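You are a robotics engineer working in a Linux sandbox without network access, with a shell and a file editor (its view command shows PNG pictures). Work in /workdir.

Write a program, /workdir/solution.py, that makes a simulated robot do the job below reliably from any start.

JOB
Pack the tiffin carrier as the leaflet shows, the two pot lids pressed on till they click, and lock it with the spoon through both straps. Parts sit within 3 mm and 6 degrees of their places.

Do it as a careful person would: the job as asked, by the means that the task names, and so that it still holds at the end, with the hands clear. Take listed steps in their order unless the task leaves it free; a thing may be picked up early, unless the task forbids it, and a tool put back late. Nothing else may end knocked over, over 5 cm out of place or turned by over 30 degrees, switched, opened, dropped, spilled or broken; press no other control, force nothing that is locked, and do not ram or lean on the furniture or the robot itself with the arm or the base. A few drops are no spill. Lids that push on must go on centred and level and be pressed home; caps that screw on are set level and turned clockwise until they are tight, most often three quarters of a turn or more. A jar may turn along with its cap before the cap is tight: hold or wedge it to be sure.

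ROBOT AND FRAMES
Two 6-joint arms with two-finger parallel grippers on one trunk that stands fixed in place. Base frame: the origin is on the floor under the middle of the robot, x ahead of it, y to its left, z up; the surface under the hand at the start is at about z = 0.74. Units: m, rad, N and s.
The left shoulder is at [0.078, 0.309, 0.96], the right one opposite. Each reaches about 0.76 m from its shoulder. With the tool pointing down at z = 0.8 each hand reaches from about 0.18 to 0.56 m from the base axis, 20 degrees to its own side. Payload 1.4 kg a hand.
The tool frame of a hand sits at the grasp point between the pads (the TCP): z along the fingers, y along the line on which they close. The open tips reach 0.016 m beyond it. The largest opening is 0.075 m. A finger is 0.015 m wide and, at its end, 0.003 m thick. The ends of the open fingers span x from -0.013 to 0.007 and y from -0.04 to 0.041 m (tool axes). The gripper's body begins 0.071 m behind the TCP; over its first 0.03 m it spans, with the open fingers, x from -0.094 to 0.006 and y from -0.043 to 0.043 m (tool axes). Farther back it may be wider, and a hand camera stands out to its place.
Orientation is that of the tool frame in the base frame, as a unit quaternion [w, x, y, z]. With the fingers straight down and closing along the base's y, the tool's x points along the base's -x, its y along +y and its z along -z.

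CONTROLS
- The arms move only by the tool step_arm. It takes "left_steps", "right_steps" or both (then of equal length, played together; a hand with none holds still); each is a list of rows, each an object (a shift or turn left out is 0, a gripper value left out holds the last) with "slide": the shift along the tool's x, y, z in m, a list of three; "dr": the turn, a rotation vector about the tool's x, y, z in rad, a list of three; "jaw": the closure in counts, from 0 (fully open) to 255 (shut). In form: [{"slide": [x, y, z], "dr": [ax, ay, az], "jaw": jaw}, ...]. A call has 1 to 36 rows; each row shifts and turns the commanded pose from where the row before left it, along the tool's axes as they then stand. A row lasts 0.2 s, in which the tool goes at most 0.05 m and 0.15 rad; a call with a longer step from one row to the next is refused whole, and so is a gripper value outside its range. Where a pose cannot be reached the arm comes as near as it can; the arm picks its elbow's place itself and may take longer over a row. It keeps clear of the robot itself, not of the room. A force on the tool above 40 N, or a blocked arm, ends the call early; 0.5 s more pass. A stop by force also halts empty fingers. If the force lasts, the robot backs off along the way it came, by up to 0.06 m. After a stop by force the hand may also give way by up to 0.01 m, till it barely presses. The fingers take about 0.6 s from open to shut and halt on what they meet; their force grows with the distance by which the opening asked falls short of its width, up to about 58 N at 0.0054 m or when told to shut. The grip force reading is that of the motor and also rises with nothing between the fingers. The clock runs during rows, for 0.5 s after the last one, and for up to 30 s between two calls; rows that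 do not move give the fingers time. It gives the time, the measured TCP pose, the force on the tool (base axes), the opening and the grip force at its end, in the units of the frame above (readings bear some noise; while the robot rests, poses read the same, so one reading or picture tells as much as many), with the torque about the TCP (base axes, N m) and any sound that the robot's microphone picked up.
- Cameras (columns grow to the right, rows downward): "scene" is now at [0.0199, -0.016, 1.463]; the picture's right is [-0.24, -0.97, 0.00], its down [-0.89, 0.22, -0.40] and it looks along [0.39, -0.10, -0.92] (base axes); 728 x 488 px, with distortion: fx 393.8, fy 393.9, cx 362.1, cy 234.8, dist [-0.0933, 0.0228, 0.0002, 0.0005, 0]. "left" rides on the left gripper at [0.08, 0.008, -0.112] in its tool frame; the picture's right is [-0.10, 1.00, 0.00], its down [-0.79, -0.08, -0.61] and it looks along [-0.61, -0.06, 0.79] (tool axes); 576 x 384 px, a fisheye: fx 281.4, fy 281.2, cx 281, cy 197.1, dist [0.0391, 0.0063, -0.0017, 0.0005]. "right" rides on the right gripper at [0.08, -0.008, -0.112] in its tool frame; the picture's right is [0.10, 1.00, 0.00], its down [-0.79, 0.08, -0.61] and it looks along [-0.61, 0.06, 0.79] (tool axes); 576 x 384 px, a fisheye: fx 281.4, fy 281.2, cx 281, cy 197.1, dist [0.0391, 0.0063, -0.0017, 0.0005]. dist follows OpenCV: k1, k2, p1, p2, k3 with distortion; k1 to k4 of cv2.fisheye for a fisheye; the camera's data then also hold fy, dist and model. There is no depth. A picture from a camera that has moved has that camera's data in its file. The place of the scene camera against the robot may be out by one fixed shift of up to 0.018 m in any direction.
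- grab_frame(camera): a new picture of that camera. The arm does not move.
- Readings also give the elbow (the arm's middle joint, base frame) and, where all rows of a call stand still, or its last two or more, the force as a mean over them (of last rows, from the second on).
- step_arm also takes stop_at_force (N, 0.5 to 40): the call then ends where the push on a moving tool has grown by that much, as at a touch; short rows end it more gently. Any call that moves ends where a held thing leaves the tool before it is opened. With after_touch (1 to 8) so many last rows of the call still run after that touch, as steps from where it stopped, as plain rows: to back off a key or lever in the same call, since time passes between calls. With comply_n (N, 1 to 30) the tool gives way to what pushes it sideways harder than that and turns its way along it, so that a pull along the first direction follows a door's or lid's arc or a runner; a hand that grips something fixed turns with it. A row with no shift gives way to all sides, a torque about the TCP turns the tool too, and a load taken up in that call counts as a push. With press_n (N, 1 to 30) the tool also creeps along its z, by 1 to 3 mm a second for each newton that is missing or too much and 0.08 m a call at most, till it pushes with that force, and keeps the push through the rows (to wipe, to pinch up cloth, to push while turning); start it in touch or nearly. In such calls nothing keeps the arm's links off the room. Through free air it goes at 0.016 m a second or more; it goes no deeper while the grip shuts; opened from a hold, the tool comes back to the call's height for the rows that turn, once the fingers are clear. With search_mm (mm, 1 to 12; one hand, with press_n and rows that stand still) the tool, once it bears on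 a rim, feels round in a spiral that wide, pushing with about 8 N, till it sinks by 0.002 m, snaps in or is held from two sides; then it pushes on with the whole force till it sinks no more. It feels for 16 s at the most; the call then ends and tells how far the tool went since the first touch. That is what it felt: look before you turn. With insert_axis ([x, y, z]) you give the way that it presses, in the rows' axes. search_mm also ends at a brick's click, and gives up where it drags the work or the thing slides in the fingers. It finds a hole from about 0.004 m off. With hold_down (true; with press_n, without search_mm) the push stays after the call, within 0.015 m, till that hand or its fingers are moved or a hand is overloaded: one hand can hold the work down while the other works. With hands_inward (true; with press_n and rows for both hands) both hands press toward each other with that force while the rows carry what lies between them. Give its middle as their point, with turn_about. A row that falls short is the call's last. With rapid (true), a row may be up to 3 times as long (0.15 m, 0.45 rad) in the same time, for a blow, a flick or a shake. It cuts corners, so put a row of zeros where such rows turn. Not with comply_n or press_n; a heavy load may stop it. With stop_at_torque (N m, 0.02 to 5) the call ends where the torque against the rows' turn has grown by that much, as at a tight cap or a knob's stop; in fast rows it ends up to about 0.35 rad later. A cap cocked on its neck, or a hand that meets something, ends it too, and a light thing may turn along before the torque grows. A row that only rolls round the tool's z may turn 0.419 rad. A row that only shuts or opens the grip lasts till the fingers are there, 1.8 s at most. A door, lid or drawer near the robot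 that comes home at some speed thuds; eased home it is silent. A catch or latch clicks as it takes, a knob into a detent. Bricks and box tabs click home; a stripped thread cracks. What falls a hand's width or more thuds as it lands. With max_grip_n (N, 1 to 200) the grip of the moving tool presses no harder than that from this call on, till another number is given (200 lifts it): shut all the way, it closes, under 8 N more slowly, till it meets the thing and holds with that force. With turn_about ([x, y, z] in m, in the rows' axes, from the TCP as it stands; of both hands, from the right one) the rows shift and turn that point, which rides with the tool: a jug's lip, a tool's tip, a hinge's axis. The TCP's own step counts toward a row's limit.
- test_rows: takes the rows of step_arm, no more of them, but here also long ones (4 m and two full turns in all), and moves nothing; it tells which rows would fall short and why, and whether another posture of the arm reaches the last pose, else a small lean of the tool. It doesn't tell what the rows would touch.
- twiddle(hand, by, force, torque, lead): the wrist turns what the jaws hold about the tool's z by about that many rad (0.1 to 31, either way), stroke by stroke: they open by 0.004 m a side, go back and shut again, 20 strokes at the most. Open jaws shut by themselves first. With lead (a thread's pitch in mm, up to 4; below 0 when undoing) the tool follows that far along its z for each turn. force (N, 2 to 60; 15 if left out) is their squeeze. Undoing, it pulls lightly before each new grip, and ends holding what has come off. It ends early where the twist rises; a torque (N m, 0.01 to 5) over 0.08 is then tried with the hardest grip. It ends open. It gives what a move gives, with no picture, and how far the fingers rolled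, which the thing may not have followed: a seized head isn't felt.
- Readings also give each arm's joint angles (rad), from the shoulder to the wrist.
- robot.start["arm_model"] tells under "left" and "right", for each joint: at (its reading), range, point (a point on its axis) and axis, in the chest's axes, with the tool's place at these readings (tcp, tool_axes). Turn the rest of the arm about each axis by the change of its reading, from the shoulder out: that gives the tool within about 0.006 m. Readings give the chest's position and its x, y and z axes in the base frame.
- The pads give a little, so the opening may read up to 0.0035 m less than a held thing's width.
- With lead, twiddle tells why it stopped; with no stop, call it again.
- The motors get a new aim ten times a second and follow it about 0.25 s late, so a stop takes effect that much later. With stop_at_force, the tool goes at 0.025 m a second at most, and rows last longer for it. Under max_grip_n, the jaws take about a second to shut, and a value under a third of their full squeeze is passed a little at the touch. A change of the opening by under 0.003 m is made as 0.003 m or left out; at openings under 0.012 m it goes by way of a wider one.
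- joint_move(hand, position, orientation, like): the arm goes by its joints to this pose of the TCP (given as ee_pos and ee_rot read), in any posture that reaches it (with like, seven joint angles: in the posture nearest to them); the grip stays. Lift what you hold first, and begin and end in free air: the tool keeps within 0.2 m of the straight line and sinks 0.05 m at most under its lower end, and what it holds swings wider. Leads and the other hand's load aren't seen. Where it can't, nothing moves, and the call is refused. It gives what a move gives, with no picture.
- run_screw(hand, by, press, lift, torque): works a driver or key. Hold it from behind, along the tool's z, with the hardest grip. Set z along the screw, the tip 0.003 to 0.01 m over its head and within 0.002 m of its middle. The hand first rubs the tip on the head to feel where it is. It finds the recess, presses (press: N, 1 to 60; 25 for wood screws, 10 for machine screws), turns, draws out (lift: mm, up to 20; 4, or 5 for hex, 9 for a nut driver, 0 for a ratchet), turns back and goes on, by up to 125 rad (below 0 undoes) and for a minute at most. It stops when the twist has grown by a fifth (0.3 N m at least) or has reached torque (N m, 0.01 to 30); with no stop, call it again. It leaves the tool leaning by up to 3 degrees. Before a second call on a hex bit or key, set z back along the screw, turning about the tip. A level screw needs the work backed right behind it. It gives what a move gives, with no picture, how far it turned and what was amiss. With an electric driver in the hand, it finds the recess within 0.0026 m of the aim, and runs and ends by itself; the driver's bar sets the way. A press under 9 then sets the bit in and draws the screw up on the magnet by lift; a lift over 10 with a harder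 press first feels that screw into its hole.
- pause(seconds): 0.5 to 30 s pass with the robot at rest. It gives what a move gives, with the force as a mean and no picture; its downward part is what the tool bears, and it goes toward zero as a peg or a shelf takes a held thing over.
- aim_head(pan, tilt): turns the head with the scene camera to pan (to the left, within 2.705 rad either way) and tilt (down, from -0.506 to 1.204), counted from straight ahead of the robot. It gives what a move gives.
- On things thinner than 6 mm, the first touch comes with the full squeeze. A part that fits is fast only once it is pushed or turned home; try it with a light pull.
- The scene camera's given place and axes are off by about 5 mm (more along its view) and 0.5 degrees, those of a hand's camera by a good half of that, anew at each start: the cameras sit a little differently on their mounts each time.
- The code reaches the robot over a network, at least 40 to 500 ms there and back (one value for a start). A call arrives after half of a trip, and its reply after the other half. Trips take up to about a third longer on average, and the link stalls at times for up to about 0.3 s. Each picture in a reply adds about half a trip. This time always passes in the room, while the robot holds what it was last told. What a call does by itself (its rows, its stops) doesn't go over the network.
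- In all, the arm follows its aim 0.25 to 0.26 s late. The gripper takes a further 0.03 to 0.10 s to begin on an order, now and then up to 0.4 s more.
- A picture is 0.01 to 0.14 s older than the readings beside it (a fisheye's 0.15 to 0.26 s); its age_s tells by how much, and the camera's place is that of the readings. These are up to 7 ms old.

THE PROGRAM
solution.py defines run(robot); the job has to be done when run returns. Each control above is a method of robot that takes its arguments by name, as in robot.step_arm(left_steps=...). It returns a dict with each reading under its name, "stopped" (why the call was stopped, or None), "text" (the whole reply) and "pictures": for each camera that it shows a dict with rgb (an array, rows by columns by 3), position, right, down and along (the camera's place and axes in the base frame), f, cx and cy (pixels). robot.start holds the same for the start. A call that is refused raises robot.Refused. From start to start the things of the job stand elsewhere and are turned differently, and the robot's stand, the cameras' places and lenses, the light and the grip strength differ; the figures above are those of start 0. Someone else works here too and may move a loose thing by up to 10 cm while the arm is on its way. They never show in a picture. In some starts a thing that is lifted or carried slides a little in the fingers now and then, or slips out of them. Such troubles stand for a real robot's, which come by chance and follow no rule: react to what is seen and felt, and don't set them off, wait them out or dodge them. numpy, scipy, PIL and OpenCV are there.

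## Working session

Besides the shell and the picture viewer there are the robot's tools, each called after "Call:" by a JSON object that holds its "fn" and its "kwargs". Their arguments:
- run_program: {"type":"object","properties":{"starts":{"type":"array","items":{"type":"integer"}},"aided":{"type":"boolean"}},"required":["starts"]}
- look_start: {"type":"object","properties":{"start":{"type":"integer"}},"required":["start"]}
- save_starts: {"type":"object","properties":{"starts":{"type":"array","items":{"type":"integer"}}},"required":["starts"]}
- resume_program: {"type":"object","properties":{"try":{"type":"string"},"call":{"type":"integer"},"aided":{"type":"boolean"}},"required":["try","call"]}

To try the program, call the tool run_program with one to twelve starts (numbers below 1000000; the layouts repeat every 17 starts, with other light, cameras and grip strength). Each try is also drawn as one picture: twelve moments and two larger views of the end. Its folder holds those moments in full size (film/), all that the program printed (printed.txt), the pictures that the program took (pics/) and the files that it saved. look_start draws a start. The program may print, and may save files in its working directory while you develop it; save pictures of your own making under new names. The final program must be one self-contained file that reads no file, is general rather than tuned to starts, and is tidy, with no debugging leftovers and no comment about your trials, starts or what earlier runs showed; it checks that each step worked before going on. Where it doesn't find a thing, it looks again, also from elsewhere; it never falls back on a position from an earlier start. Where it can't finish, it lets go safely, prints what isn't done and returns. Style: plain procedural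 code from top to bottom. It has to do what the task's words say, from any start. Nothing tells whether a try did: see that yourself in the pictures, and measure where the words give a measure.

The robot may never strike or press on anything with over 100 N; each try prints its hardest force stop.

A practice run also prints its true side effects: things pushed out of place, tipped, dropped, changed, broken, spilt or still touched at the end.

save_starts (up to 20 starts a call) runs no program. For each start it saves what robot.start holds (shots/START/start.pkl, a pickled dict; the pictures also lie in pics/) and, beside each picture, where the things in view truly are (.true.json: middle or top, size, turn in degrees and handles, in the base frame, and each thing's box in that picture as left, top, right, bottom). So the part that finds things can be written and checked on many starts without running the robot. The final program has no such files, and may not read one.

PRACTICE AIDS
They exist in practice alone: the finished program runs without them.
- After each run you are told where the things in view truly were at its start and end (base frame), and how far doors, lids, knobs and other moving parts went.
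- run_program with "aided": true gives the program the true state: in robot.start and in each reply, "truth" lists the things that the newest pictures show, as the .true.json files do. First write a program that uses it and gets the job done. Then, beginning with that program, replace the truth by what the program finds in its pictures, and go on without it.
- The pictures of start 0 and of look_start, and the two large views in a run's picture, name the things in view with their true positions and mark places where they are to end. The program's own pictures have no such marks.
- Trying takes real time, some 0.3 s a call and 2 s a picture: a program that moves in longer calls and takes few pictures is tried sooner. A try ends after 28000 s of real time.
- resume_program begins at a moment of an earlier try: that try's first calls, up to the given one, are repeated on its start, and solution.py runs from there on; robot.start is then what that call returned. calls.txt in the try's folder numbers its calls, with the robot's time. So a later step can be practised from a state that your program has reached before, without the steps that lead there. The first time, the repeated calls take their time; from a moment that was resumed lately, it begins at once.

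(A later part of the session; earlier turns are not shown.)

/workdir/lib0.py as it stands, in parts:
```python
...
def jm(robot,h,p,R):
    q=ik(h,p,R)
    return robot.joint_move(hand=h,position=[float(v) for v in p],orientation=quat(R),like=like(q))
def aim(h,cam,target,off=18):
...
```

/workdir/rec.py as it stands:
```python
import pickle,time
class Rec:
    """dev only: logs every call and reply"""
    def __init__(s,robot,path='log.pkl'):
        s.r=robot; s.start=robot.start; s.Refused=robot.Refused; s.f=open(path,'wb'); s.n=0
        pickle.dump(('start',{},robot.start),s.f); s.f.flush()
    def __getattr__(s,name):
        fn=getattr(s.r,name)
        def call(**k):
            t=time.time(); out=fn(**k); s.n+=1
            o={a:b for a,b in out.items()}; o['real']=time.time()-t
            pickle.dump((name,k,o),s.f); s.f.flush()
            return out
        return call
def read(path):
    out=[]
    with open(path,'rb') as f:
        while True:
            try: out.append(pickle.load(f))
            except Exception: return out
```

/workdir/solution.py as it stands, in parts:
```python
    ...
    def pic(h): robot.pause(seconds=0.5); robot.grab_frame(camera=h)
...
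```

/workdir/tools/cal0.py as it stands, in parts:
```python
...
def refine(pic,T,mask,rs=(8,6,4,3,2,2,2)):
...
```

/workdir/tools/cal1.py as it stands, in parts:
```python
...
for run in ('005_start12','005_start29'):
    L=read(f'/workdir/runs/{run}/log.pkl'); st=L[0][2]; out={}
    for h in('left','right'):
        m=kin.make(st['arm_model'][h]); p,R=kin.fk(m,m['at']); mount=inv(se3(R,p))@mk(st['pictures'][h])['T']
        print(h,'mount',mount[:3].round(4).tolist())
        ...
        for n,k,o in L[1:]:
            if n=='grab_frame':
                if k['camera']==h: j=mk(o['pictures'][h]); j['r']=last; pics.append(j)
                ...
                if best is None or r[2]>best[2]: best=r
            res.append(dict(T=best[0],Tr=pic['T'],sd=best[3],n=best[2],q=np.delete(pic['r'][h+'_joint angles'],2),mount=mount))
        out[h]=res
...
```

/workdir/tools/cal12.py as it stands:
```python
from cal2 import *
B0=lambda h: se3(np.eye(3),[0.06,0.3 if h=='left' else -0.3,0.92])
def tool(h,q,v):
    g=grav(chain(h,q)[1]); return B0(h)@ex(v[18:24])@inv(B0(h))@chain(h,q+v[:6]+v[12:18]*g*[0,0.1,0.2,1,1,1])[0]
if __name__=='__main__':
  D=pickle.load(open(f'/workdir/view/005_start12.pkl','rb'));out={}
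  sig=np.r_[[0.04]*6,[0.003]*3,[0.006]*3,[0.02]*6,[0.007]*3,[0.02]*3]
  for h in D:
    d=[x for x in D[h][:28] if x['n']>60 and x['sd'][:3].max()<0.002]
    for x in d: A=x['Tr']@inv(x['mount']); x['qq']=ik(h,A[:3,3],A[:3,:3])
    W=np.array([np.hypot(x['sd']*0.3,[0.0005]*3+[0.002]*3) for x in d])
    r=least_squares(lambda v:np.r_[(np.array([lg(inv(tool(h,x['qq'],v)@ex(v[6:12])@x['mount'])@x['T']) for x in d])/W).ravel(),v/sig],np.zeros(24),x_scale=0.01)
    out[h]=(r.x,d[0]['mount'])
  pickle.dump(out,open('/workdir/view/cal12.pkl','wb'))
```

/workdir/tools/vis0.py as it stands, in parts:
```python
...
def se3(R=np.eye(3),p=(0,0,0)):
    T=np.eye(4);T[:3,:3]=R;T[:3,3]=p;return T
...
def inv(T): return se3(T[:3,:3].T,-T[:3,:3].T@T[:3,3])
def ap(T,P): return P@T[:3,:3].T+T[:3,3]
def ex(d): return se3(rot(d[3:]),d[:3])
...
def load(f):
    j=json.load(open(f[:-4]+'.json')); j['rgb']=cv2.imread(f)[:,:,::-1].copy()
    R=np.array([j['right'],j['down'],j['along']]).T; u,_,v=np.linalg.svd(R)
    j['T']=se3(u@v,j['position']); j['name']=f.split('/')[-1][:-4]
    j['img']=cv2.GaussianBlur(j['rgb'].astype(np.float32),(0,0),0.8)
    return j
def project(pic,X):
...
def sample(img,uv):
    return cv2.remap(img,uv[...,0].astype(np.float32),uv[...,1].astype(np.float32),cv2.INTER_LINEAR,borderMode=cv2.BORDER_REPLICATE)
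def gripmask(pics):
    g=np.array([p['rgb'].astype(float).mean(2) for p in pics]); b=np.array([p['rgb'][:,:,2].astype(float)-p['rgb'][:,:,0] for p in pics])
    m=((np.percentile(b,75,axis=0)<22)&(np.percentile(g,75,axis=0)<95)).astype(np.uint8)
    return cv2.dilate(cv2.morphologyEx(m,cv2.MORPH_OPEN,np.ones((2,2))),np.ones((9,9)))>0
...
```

View /workdir/view/b.png

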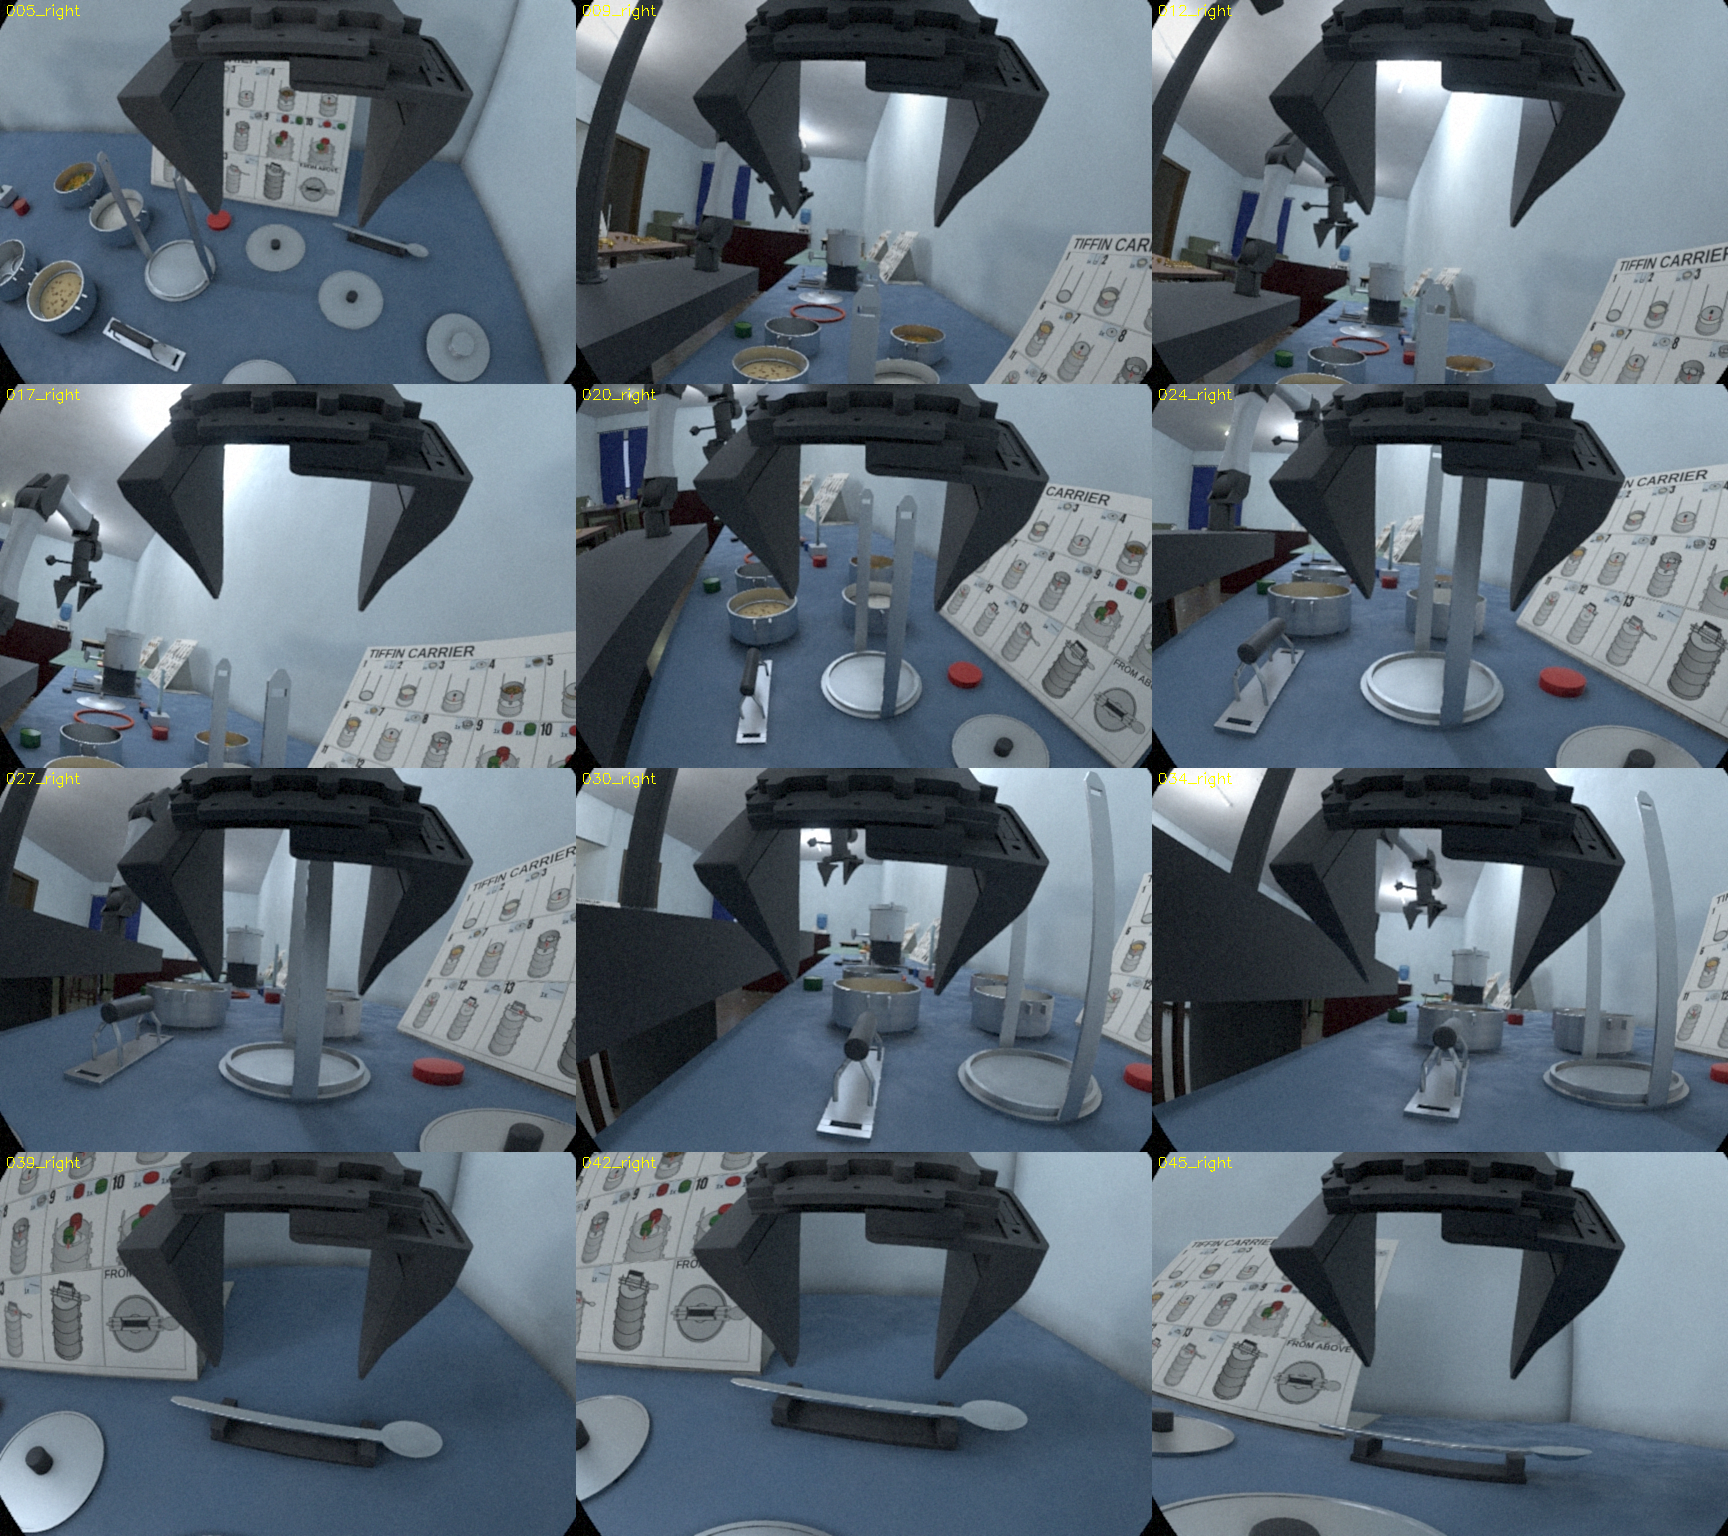

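View /workdir/view/a.png

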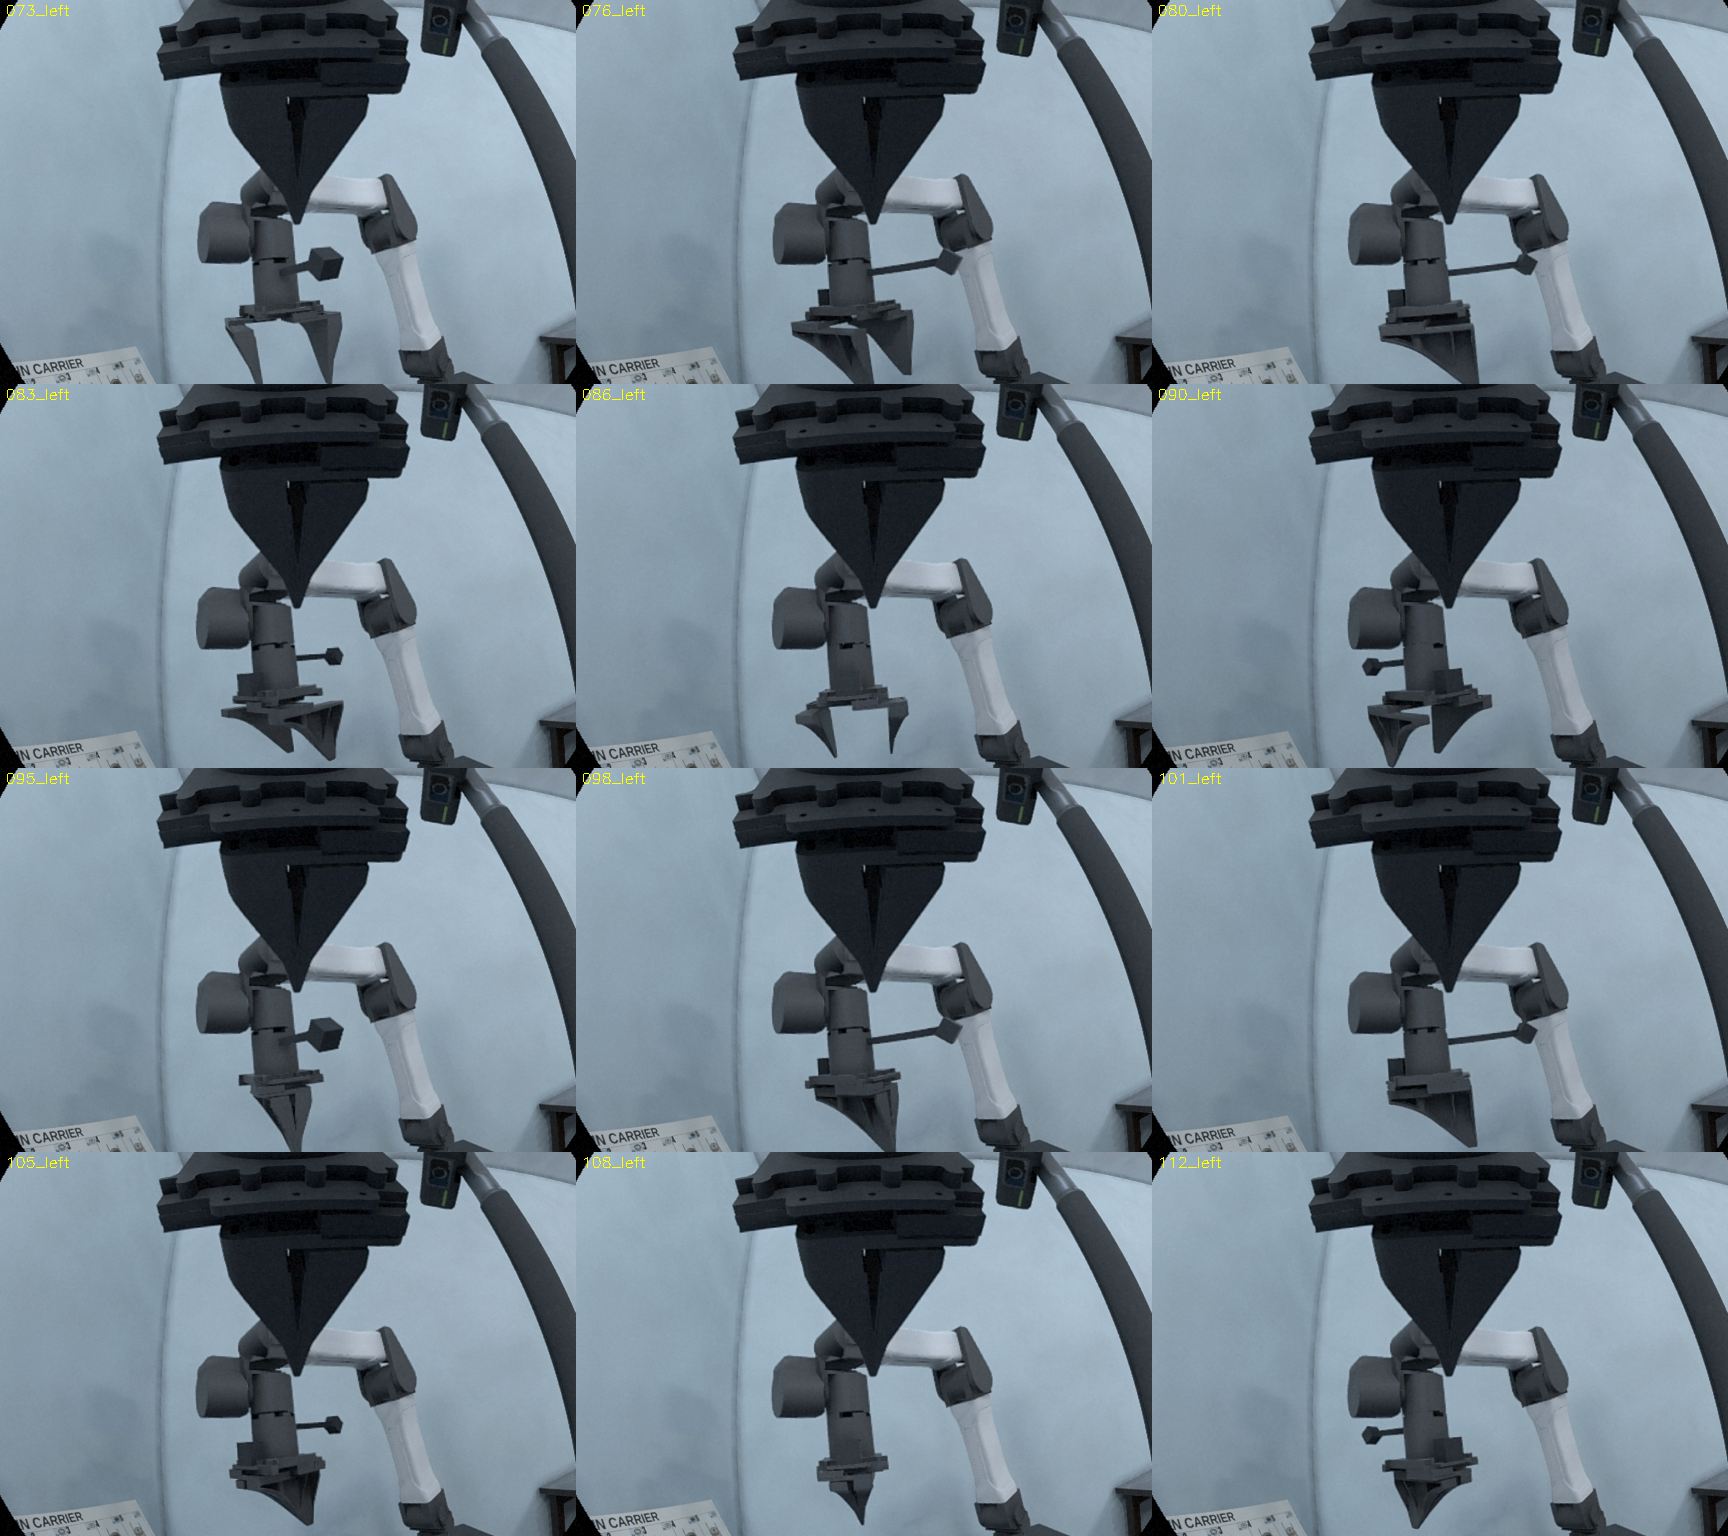

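```bash
cd /workdir/tools; cat > rect.py <<'E'
from cal12 import *
import cal0
from rec import read
CAL=pickle.load(open('/workdir/view/cal12.pkl','rb'))
def mk(p):
    j=dict(p); R=np.array([j['right'],j['down'],j['along']]).T; u,_,v=np.linalg.svd(R)
    j['T']=se3(u@v,j['position']); j['img']=cv2.GaussianBlur(j['rgb'].astype(np.float32),(0,0),0.8); return j
def getpics(run):
    L=read(f'/workdir/runs/{run}/log.pkl'); out=[];last=None
    for n,k,o in L[1:]:
        if n=='grab_frame':
            h=k['camera']; j=mk(o['pictures'][h]); j['r']=last; j['h']=h; v,mount=CAL[h]
            A=j['T']@inv(mount); q=ik(h,A[:3,3],A[:3,:3])
            j['Tc']=tool(h,q,v)@ex(v[6:12])@mount; j['tool']={g:tool(g,np.delete(last[g+'_joint angles'],2),CAL[g][0]) for g in('left','right')}
            out.append(j)
        else: last=o
    return out
def rect(pic,T,O,ax,ur,vr,off=0,s=4,grid=10,gain=0.7):
    # O object pose; ax=(i,j,k): image right=i, up=j, plane k=off ; ranges mm
    u=np.arange(ur[0],ur[1],1/s); v=np.arange(vr[1],vr[0],-1/s); U,V=np.meshgrid(u,v)
    P=np.zeros(U.shape+(3,)); P[...,ax[0]]=U;P[...,ax[1]]=V;P[...,ax[2]]=off
    uv=project(pic,ap(inv(T)@O,P/1000)); im=cv2.remap(pic['rgb'][:,:,::-1].copy(),uv[...,0].astype(np.float32),uv[...,1].astype(np.float32),cv2.INTER_CUBIC)
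    im=(255*(im/255.)**gain).astype(np.uint8); o=im.copy()
    for g in range(int(np.ceil(ur[0]/grid))*grid,int(ur[1]),grid):
        x=int((g-ur[0])*s); cv2.line(o,(x,0),(x,len(o)),(0,255,255),1)
        if g%(2*grid)==0: cv2.putText(im,str(g),(x-8,10),0,0.35,(0,0,255),1);cv2.putText(o,str(g),(x-8,10),0,0.35,(0,0,255),1)
    for g in range(int(np.ceil(vr[0]/grid))*grid,int(vr[1]),grid):
        y=int((vr[1]-g)*s); cv2.line(o,(0,y),(o.shape[1],y),(0,255,255),1)
        if g%(2*grid)==0: cv2.putText(im,str(g),(0,y+4),0,0.35,(0,0,255),1);cv2.putText(o,str(g),(0,y+4),0,0.35,(0,0,255),1)
    return cv2.addWeighted(im,0.75,o,0.25,0)
def sheet(ims,W=1600,f='/workdir/view/a.png'):
    x=y=hh=0; pos=[]
    for im in ims:
        if x+im.shape[1]>W: x=0;y+=hh+4;hh=0
        pos.append((x,y)); x+=im.shape[1]+4; hh=max(hh,im.shape[0])
    S=np.zeros((y+hh,W,3),np.uint8)
    for im,(x,y) in zip(ims,pos): S[y:y+im.shape[0],x:x+im.shape[1]]=im
    cv2.imwrite(f,S)
if __name__=='__main__':
    P=[p for p in getpics('006_start12') if p['h']=='left'][3:]
    ims=[rect(P[8],P[8]['Tc'],P[8]['tool']['right'],(0,2,1),(-150,110),(-260,30),0,2.4),rect(P[10],P[10]['Tc'],P[10]['tool']['right'],(1,2,0),(-70,70),(-260,30),-60,2.4),rect(P[0],P[0]['Tc'],P[0]['tool']['right'],(1,2,0),(-90,90),(-260,30),0,2.4)]
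    # hull slices
    for grp in (P[0:6],P[6:12]):
      for z in (0,-15,-30,-45,-60,-68,-80,-100):
        u=np.arange(-110,30,1.);v=np.arange(-90,90,1.);U,V=np.meshgrid(u,v);X=np.stack([U,V,0*U+z],-1)/1000; m=np.zeros(U.shape)
        for p in grp:
            uv=project(p,ap(inv(p['Tc'])@p['tool']['right'],X)); g=sample(p['img'][:,:,1].copy(),uv); bg=np.percentile(p['img'][:150,330:,1],50); m+=(g>0.7*bg)&(uv[...,1]>0)
        im=cv2.cvtColor((255*np.clip(m/2,0,1)).astype(np.uint8),cv2.COLOR_GRAY2BGR); k=m==0
        print(z,U[k].min(),U[k].max(),V[k].min(),V[k].max()) if k.any() else 0
        im[::10,::10]=(0,0,255); im[90,:]=im[:,110]=(0,200,0); ims.append(cv2.resize(im,None,fx=1.35,fy=1.35))
    sheet(ims[:3]+[np.zeros((1,150,3),np.uint8)]+ims[3:],1560)
E
python rect.py
```

```text
0 -20.0 10.0 -46.0 47.0
-15 -35.0 11.0 -54.0 47.0
-30 -50.0 12.0 -64.0 53.0
-45 -83.0 11.0 -77.0 60.0
-60 -106.0 9.0 -68.0 66.0
-68 -96.0 8.0 -54.0 60.0
-80 -95.0 4.0 -43.0 44.0
-100 -94.0 -15.0 -27.0 28.0
0 -21.0 8.0 -7.0 6.0
-15 -37.0 9.0 -15.0 11.0
-30 -55.0 9.0 -25.0 19.0
-45 -81.0 9.0 -35.0 23.0
-60 -99.0 9.0 -44.0 37.0
-68 -100.0 7.0 -46.0 42.0
-80 -96.0 1.0 -41.0 44.0
-100 -95.0 -15.0 -27.0 29.0
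```

View /workdir/view/a.png

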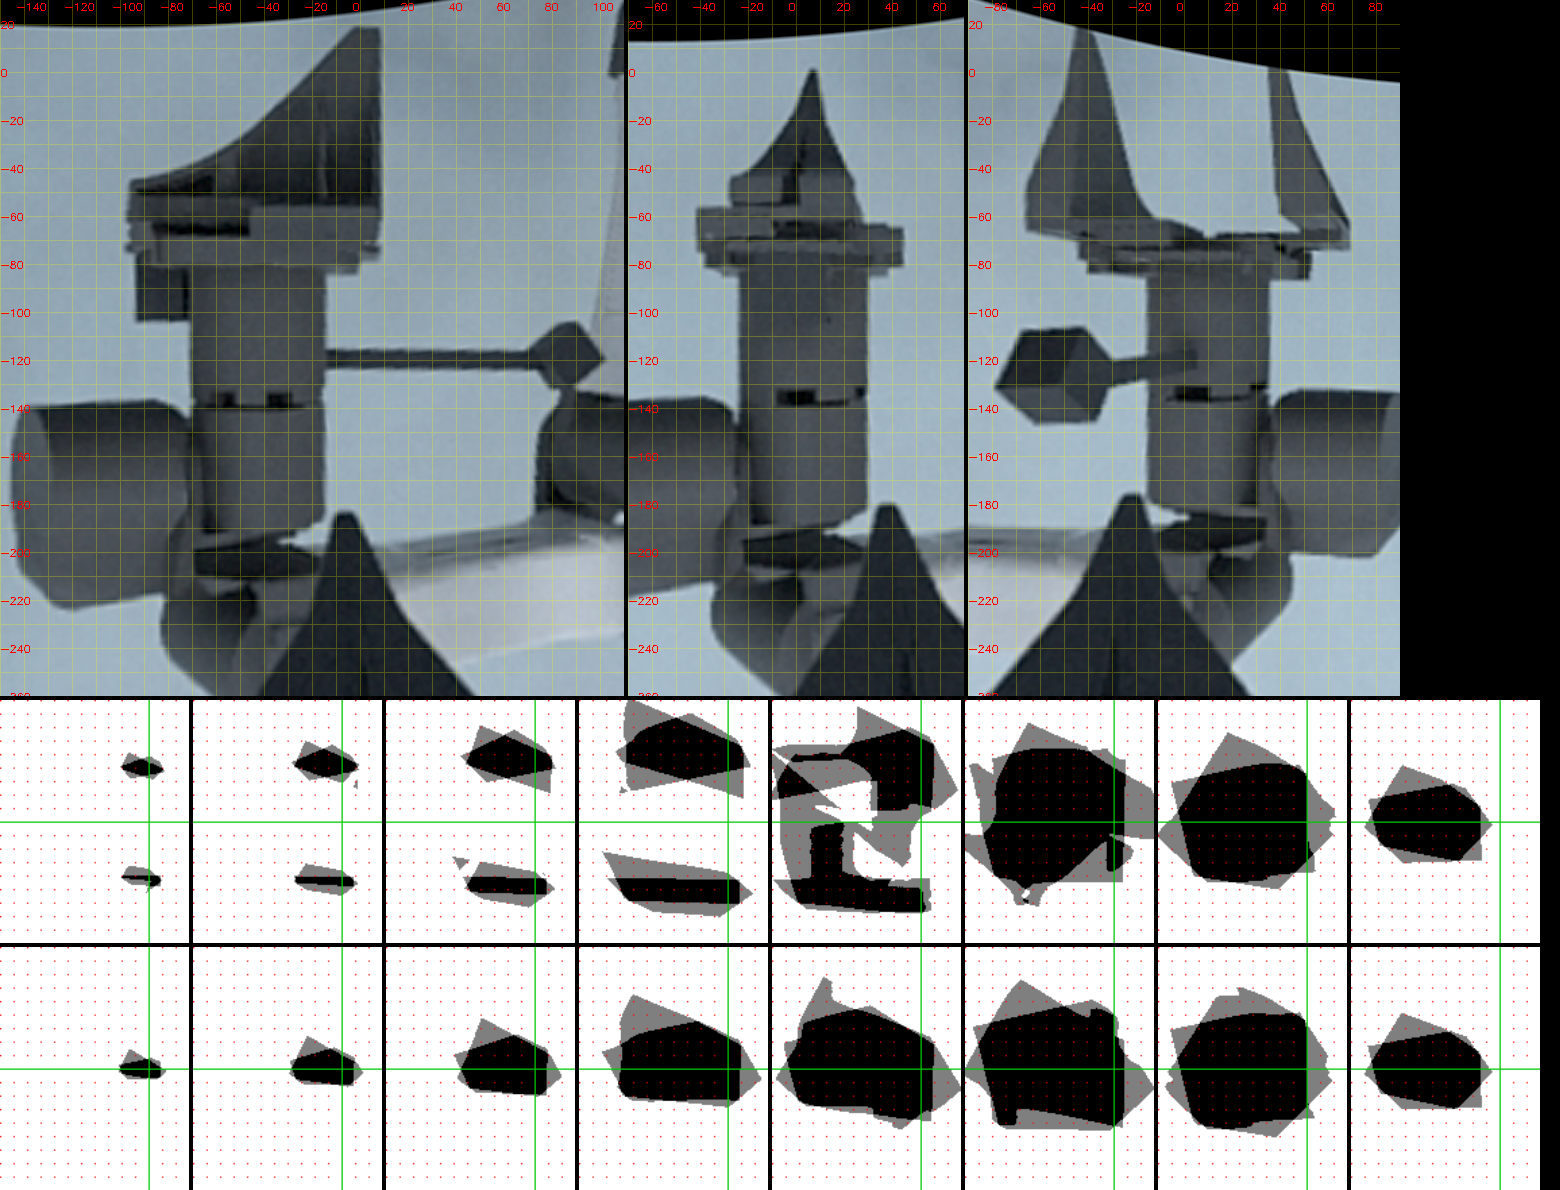

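```bash
cd /workdir
cd tools; cat > rect2.py <<'E'
from rect import *
P6=getpics('006_start12'); R6=[p for p in P6 if p['h']=='right']; L6=[p for p in P6 if p['h']=='left']
c4=pickle.load(open('/workdir/view/cam4.pkl','rb'))
def p4(n): p=load(f'/workdir/runs/004_start12/pics/{n}.png'); p['Tc']=c4[n]; return p
mask={'right':gripmask([load(f) for f in glob.glob('/workdir/runs/004_start12/pics/*right.png')]),'left':gripmask([load(f) for f in glob.glob('/workdir/runs/004_start12/pics/*left.png')])}
for p in R6[:14]+L6[:3]:
    try:
        r=cal0.refine(p,p['Tc'],mask[p['h']],(4,3,2,2)); d=lg(inv(p['Tc'])@r[0])
        if r[2]>40 and r[3][:3].max()<0.002: p['Tc']=r[0]
    except Exception: pass
def O(x,y,yaw): return se3(rot([0,0,np.radians(yaw)]),[x,y,0.74])
fr=O(0.424,-0.16,-97); ha=O(0.284,-0.147,-99); sp=O(0.526,-0.502,-107); em=O(0.312,0.181,-96)
def r(p,*a,**k): return rect(p,p['Tc'],*a,**k)
if __name__=='__main__':
  ims=[r(R6[i],fr,(1,2,0),(-20,20),(195,240),61,8,5) for i in(1,3,4)]+[r(R6[i],fr,(1,2,0),(-25,25),(195,240),61,8,5) for i in(7,)]
  ims+=[r(R6[6],fr,(1,2,0),(-70,70),(-20,30),0,6,5),r(R6[9],fr,(1,2,0),(-70,70),(-20,30),0,5,5)]
  ims+=[r(R6[5],fr,(0,1,2),(-70,70),(-70,70),3,4,5),r(p4('060_right'),ha,(0,1,2),(-80,80),(-25,25),3,6,5),r(p4('060_right'),ha,(0,2,1),(-50,50),(-5,55),0,5,5),r(R6[8],ha,(1,2,0),(-25,25),(-5,55),33,6,5),r(R6[7],ha,(0,1,2),(40,80),(-25,25),3,6,5)]
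  sheet(ims,1600)
E
python rect2.py
```

```text
(no output)
```

View /workdir/view/a.png

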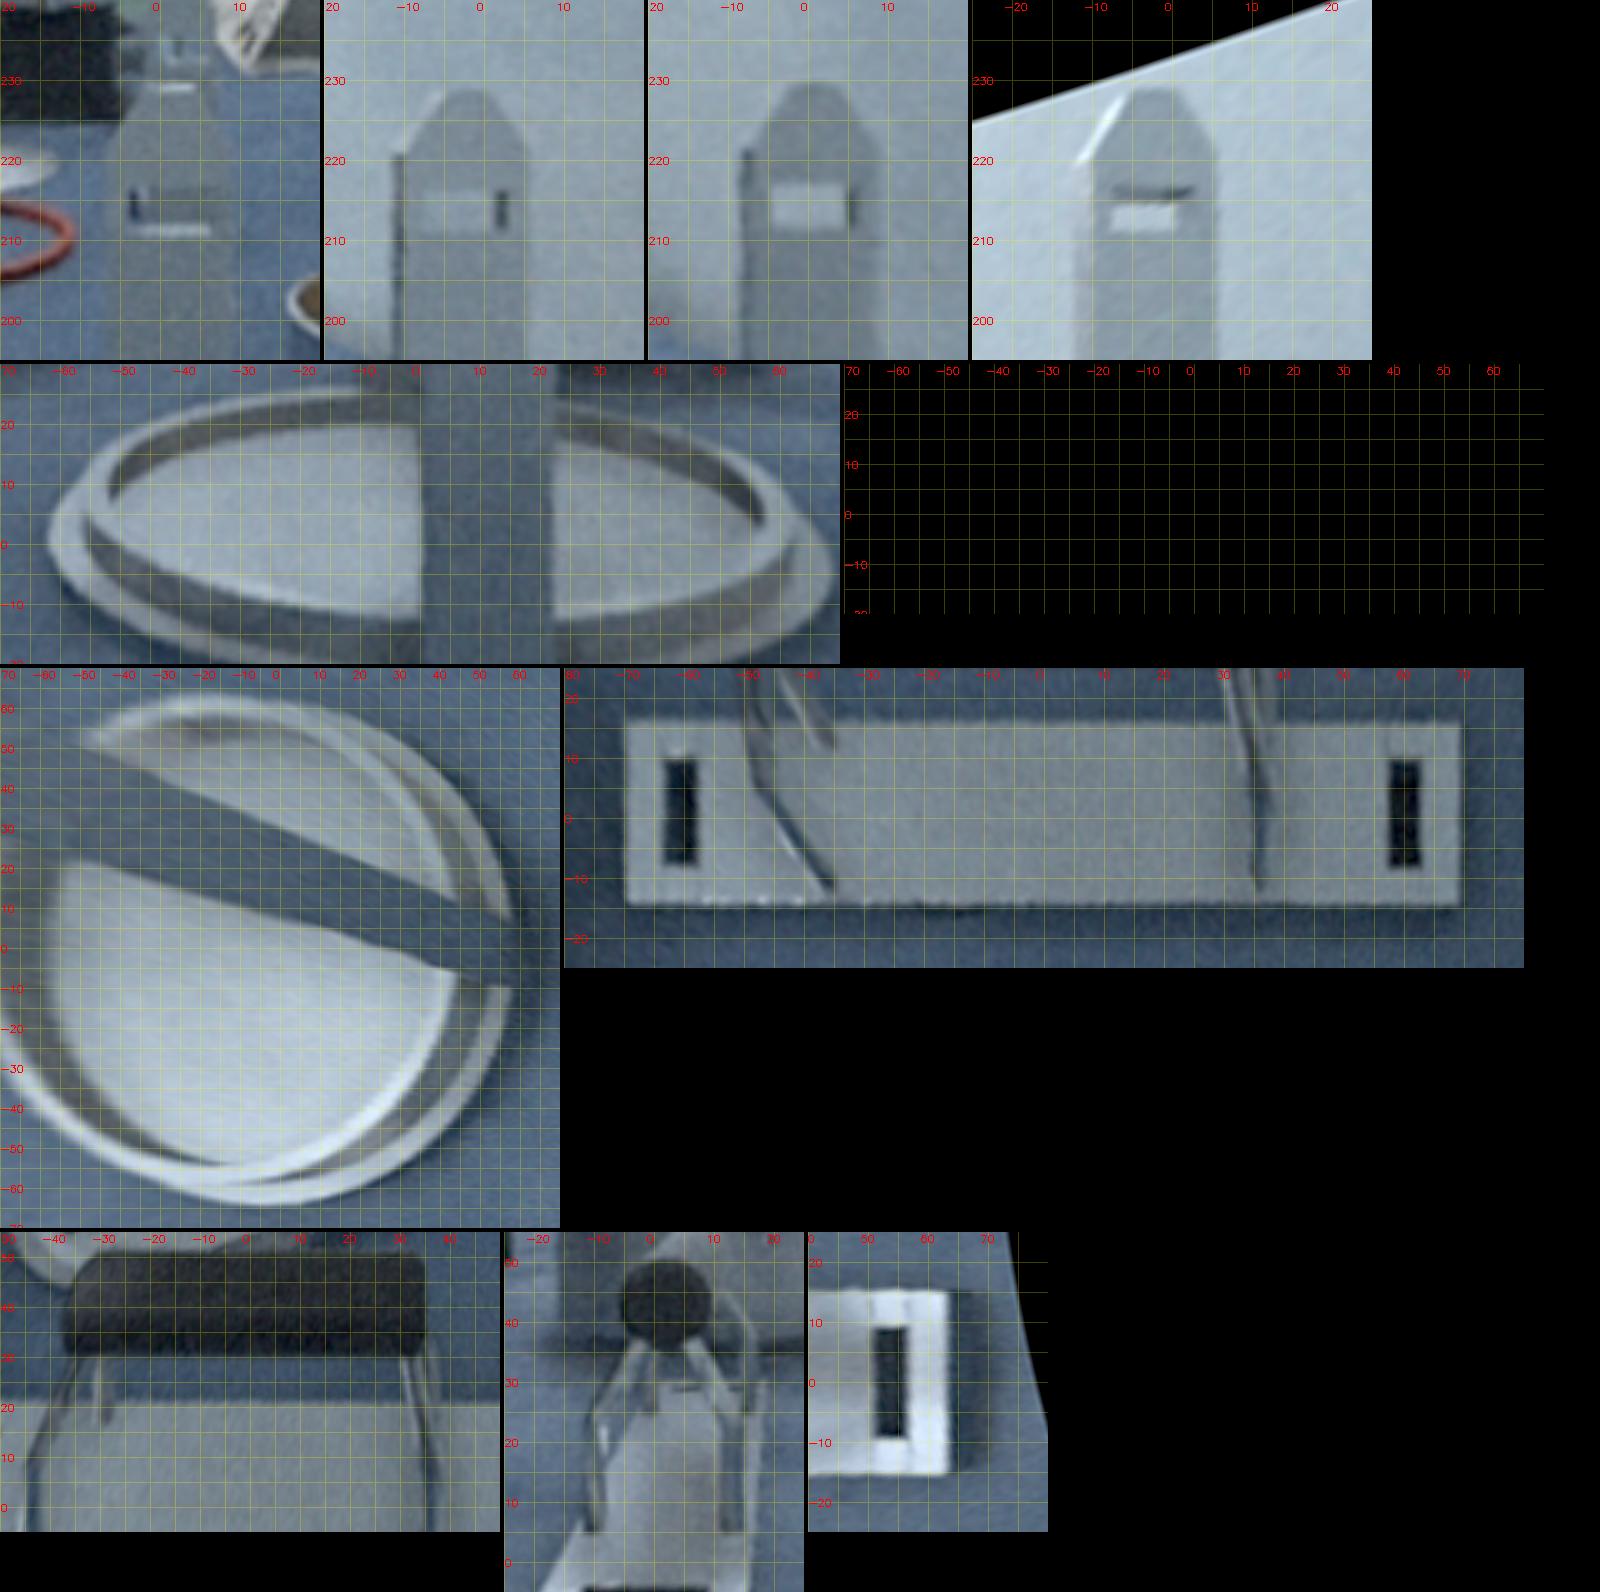

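```bash
cd /workdir/tools; cat > rect3.py <<'E'
from rect2 import *
tl=O(0.328,-0.618,30); il=O(0.412,-0.447,0); ch=O(0.307,0.014,-93); cu=O(0.567,0.172,-116)
ims=[r(p4('023_right'),sp,(0,1,2),(-100,100),(-22,22),17,7.5,5),r(R6[11],sp,(0,2,1),(-100,100),(-8,30),0,7.5,5)]
ims+=[r(p4('080_left'),em,(0,1,2),(-72,72),(-60,60),50.5,4,5),r(p4('083_left'),em,(0,1,2),(-40,40),(-60,60),10,4,5),r(p4('090_left'),ch,(0,1,2),(-72,72),(-60,60),36,4,5)]
ims+=[r(p4('087_left'),em,(0,2,1),(-72,72),(-25,65),-11,4,5),r(R6[12],O(0.328,-0.618,-155),(0,2,1),(-65,65),(-25,35),0,4,5),r(p4('097_left'),O(0.473,0.321,90),(0,2,1),(-30,30),(-10,35),0,5,5)]
ims+=[r(R6[6],O(0.307,0.014,15),(0,2,1),(-70,70),(-10,65),0,4,5),r(p4('047_right'),O(0.412,-0.447,75),(0,2,1),(-55,55),(-25,30),0,4,5),r(R6[8],O(0.494,-0.006,-35),(0,2,1),(-65,65),(-10,65),0,4,5)]
sheet(ims,1600)
E
python rect3.py
```

```text
(no output)
```

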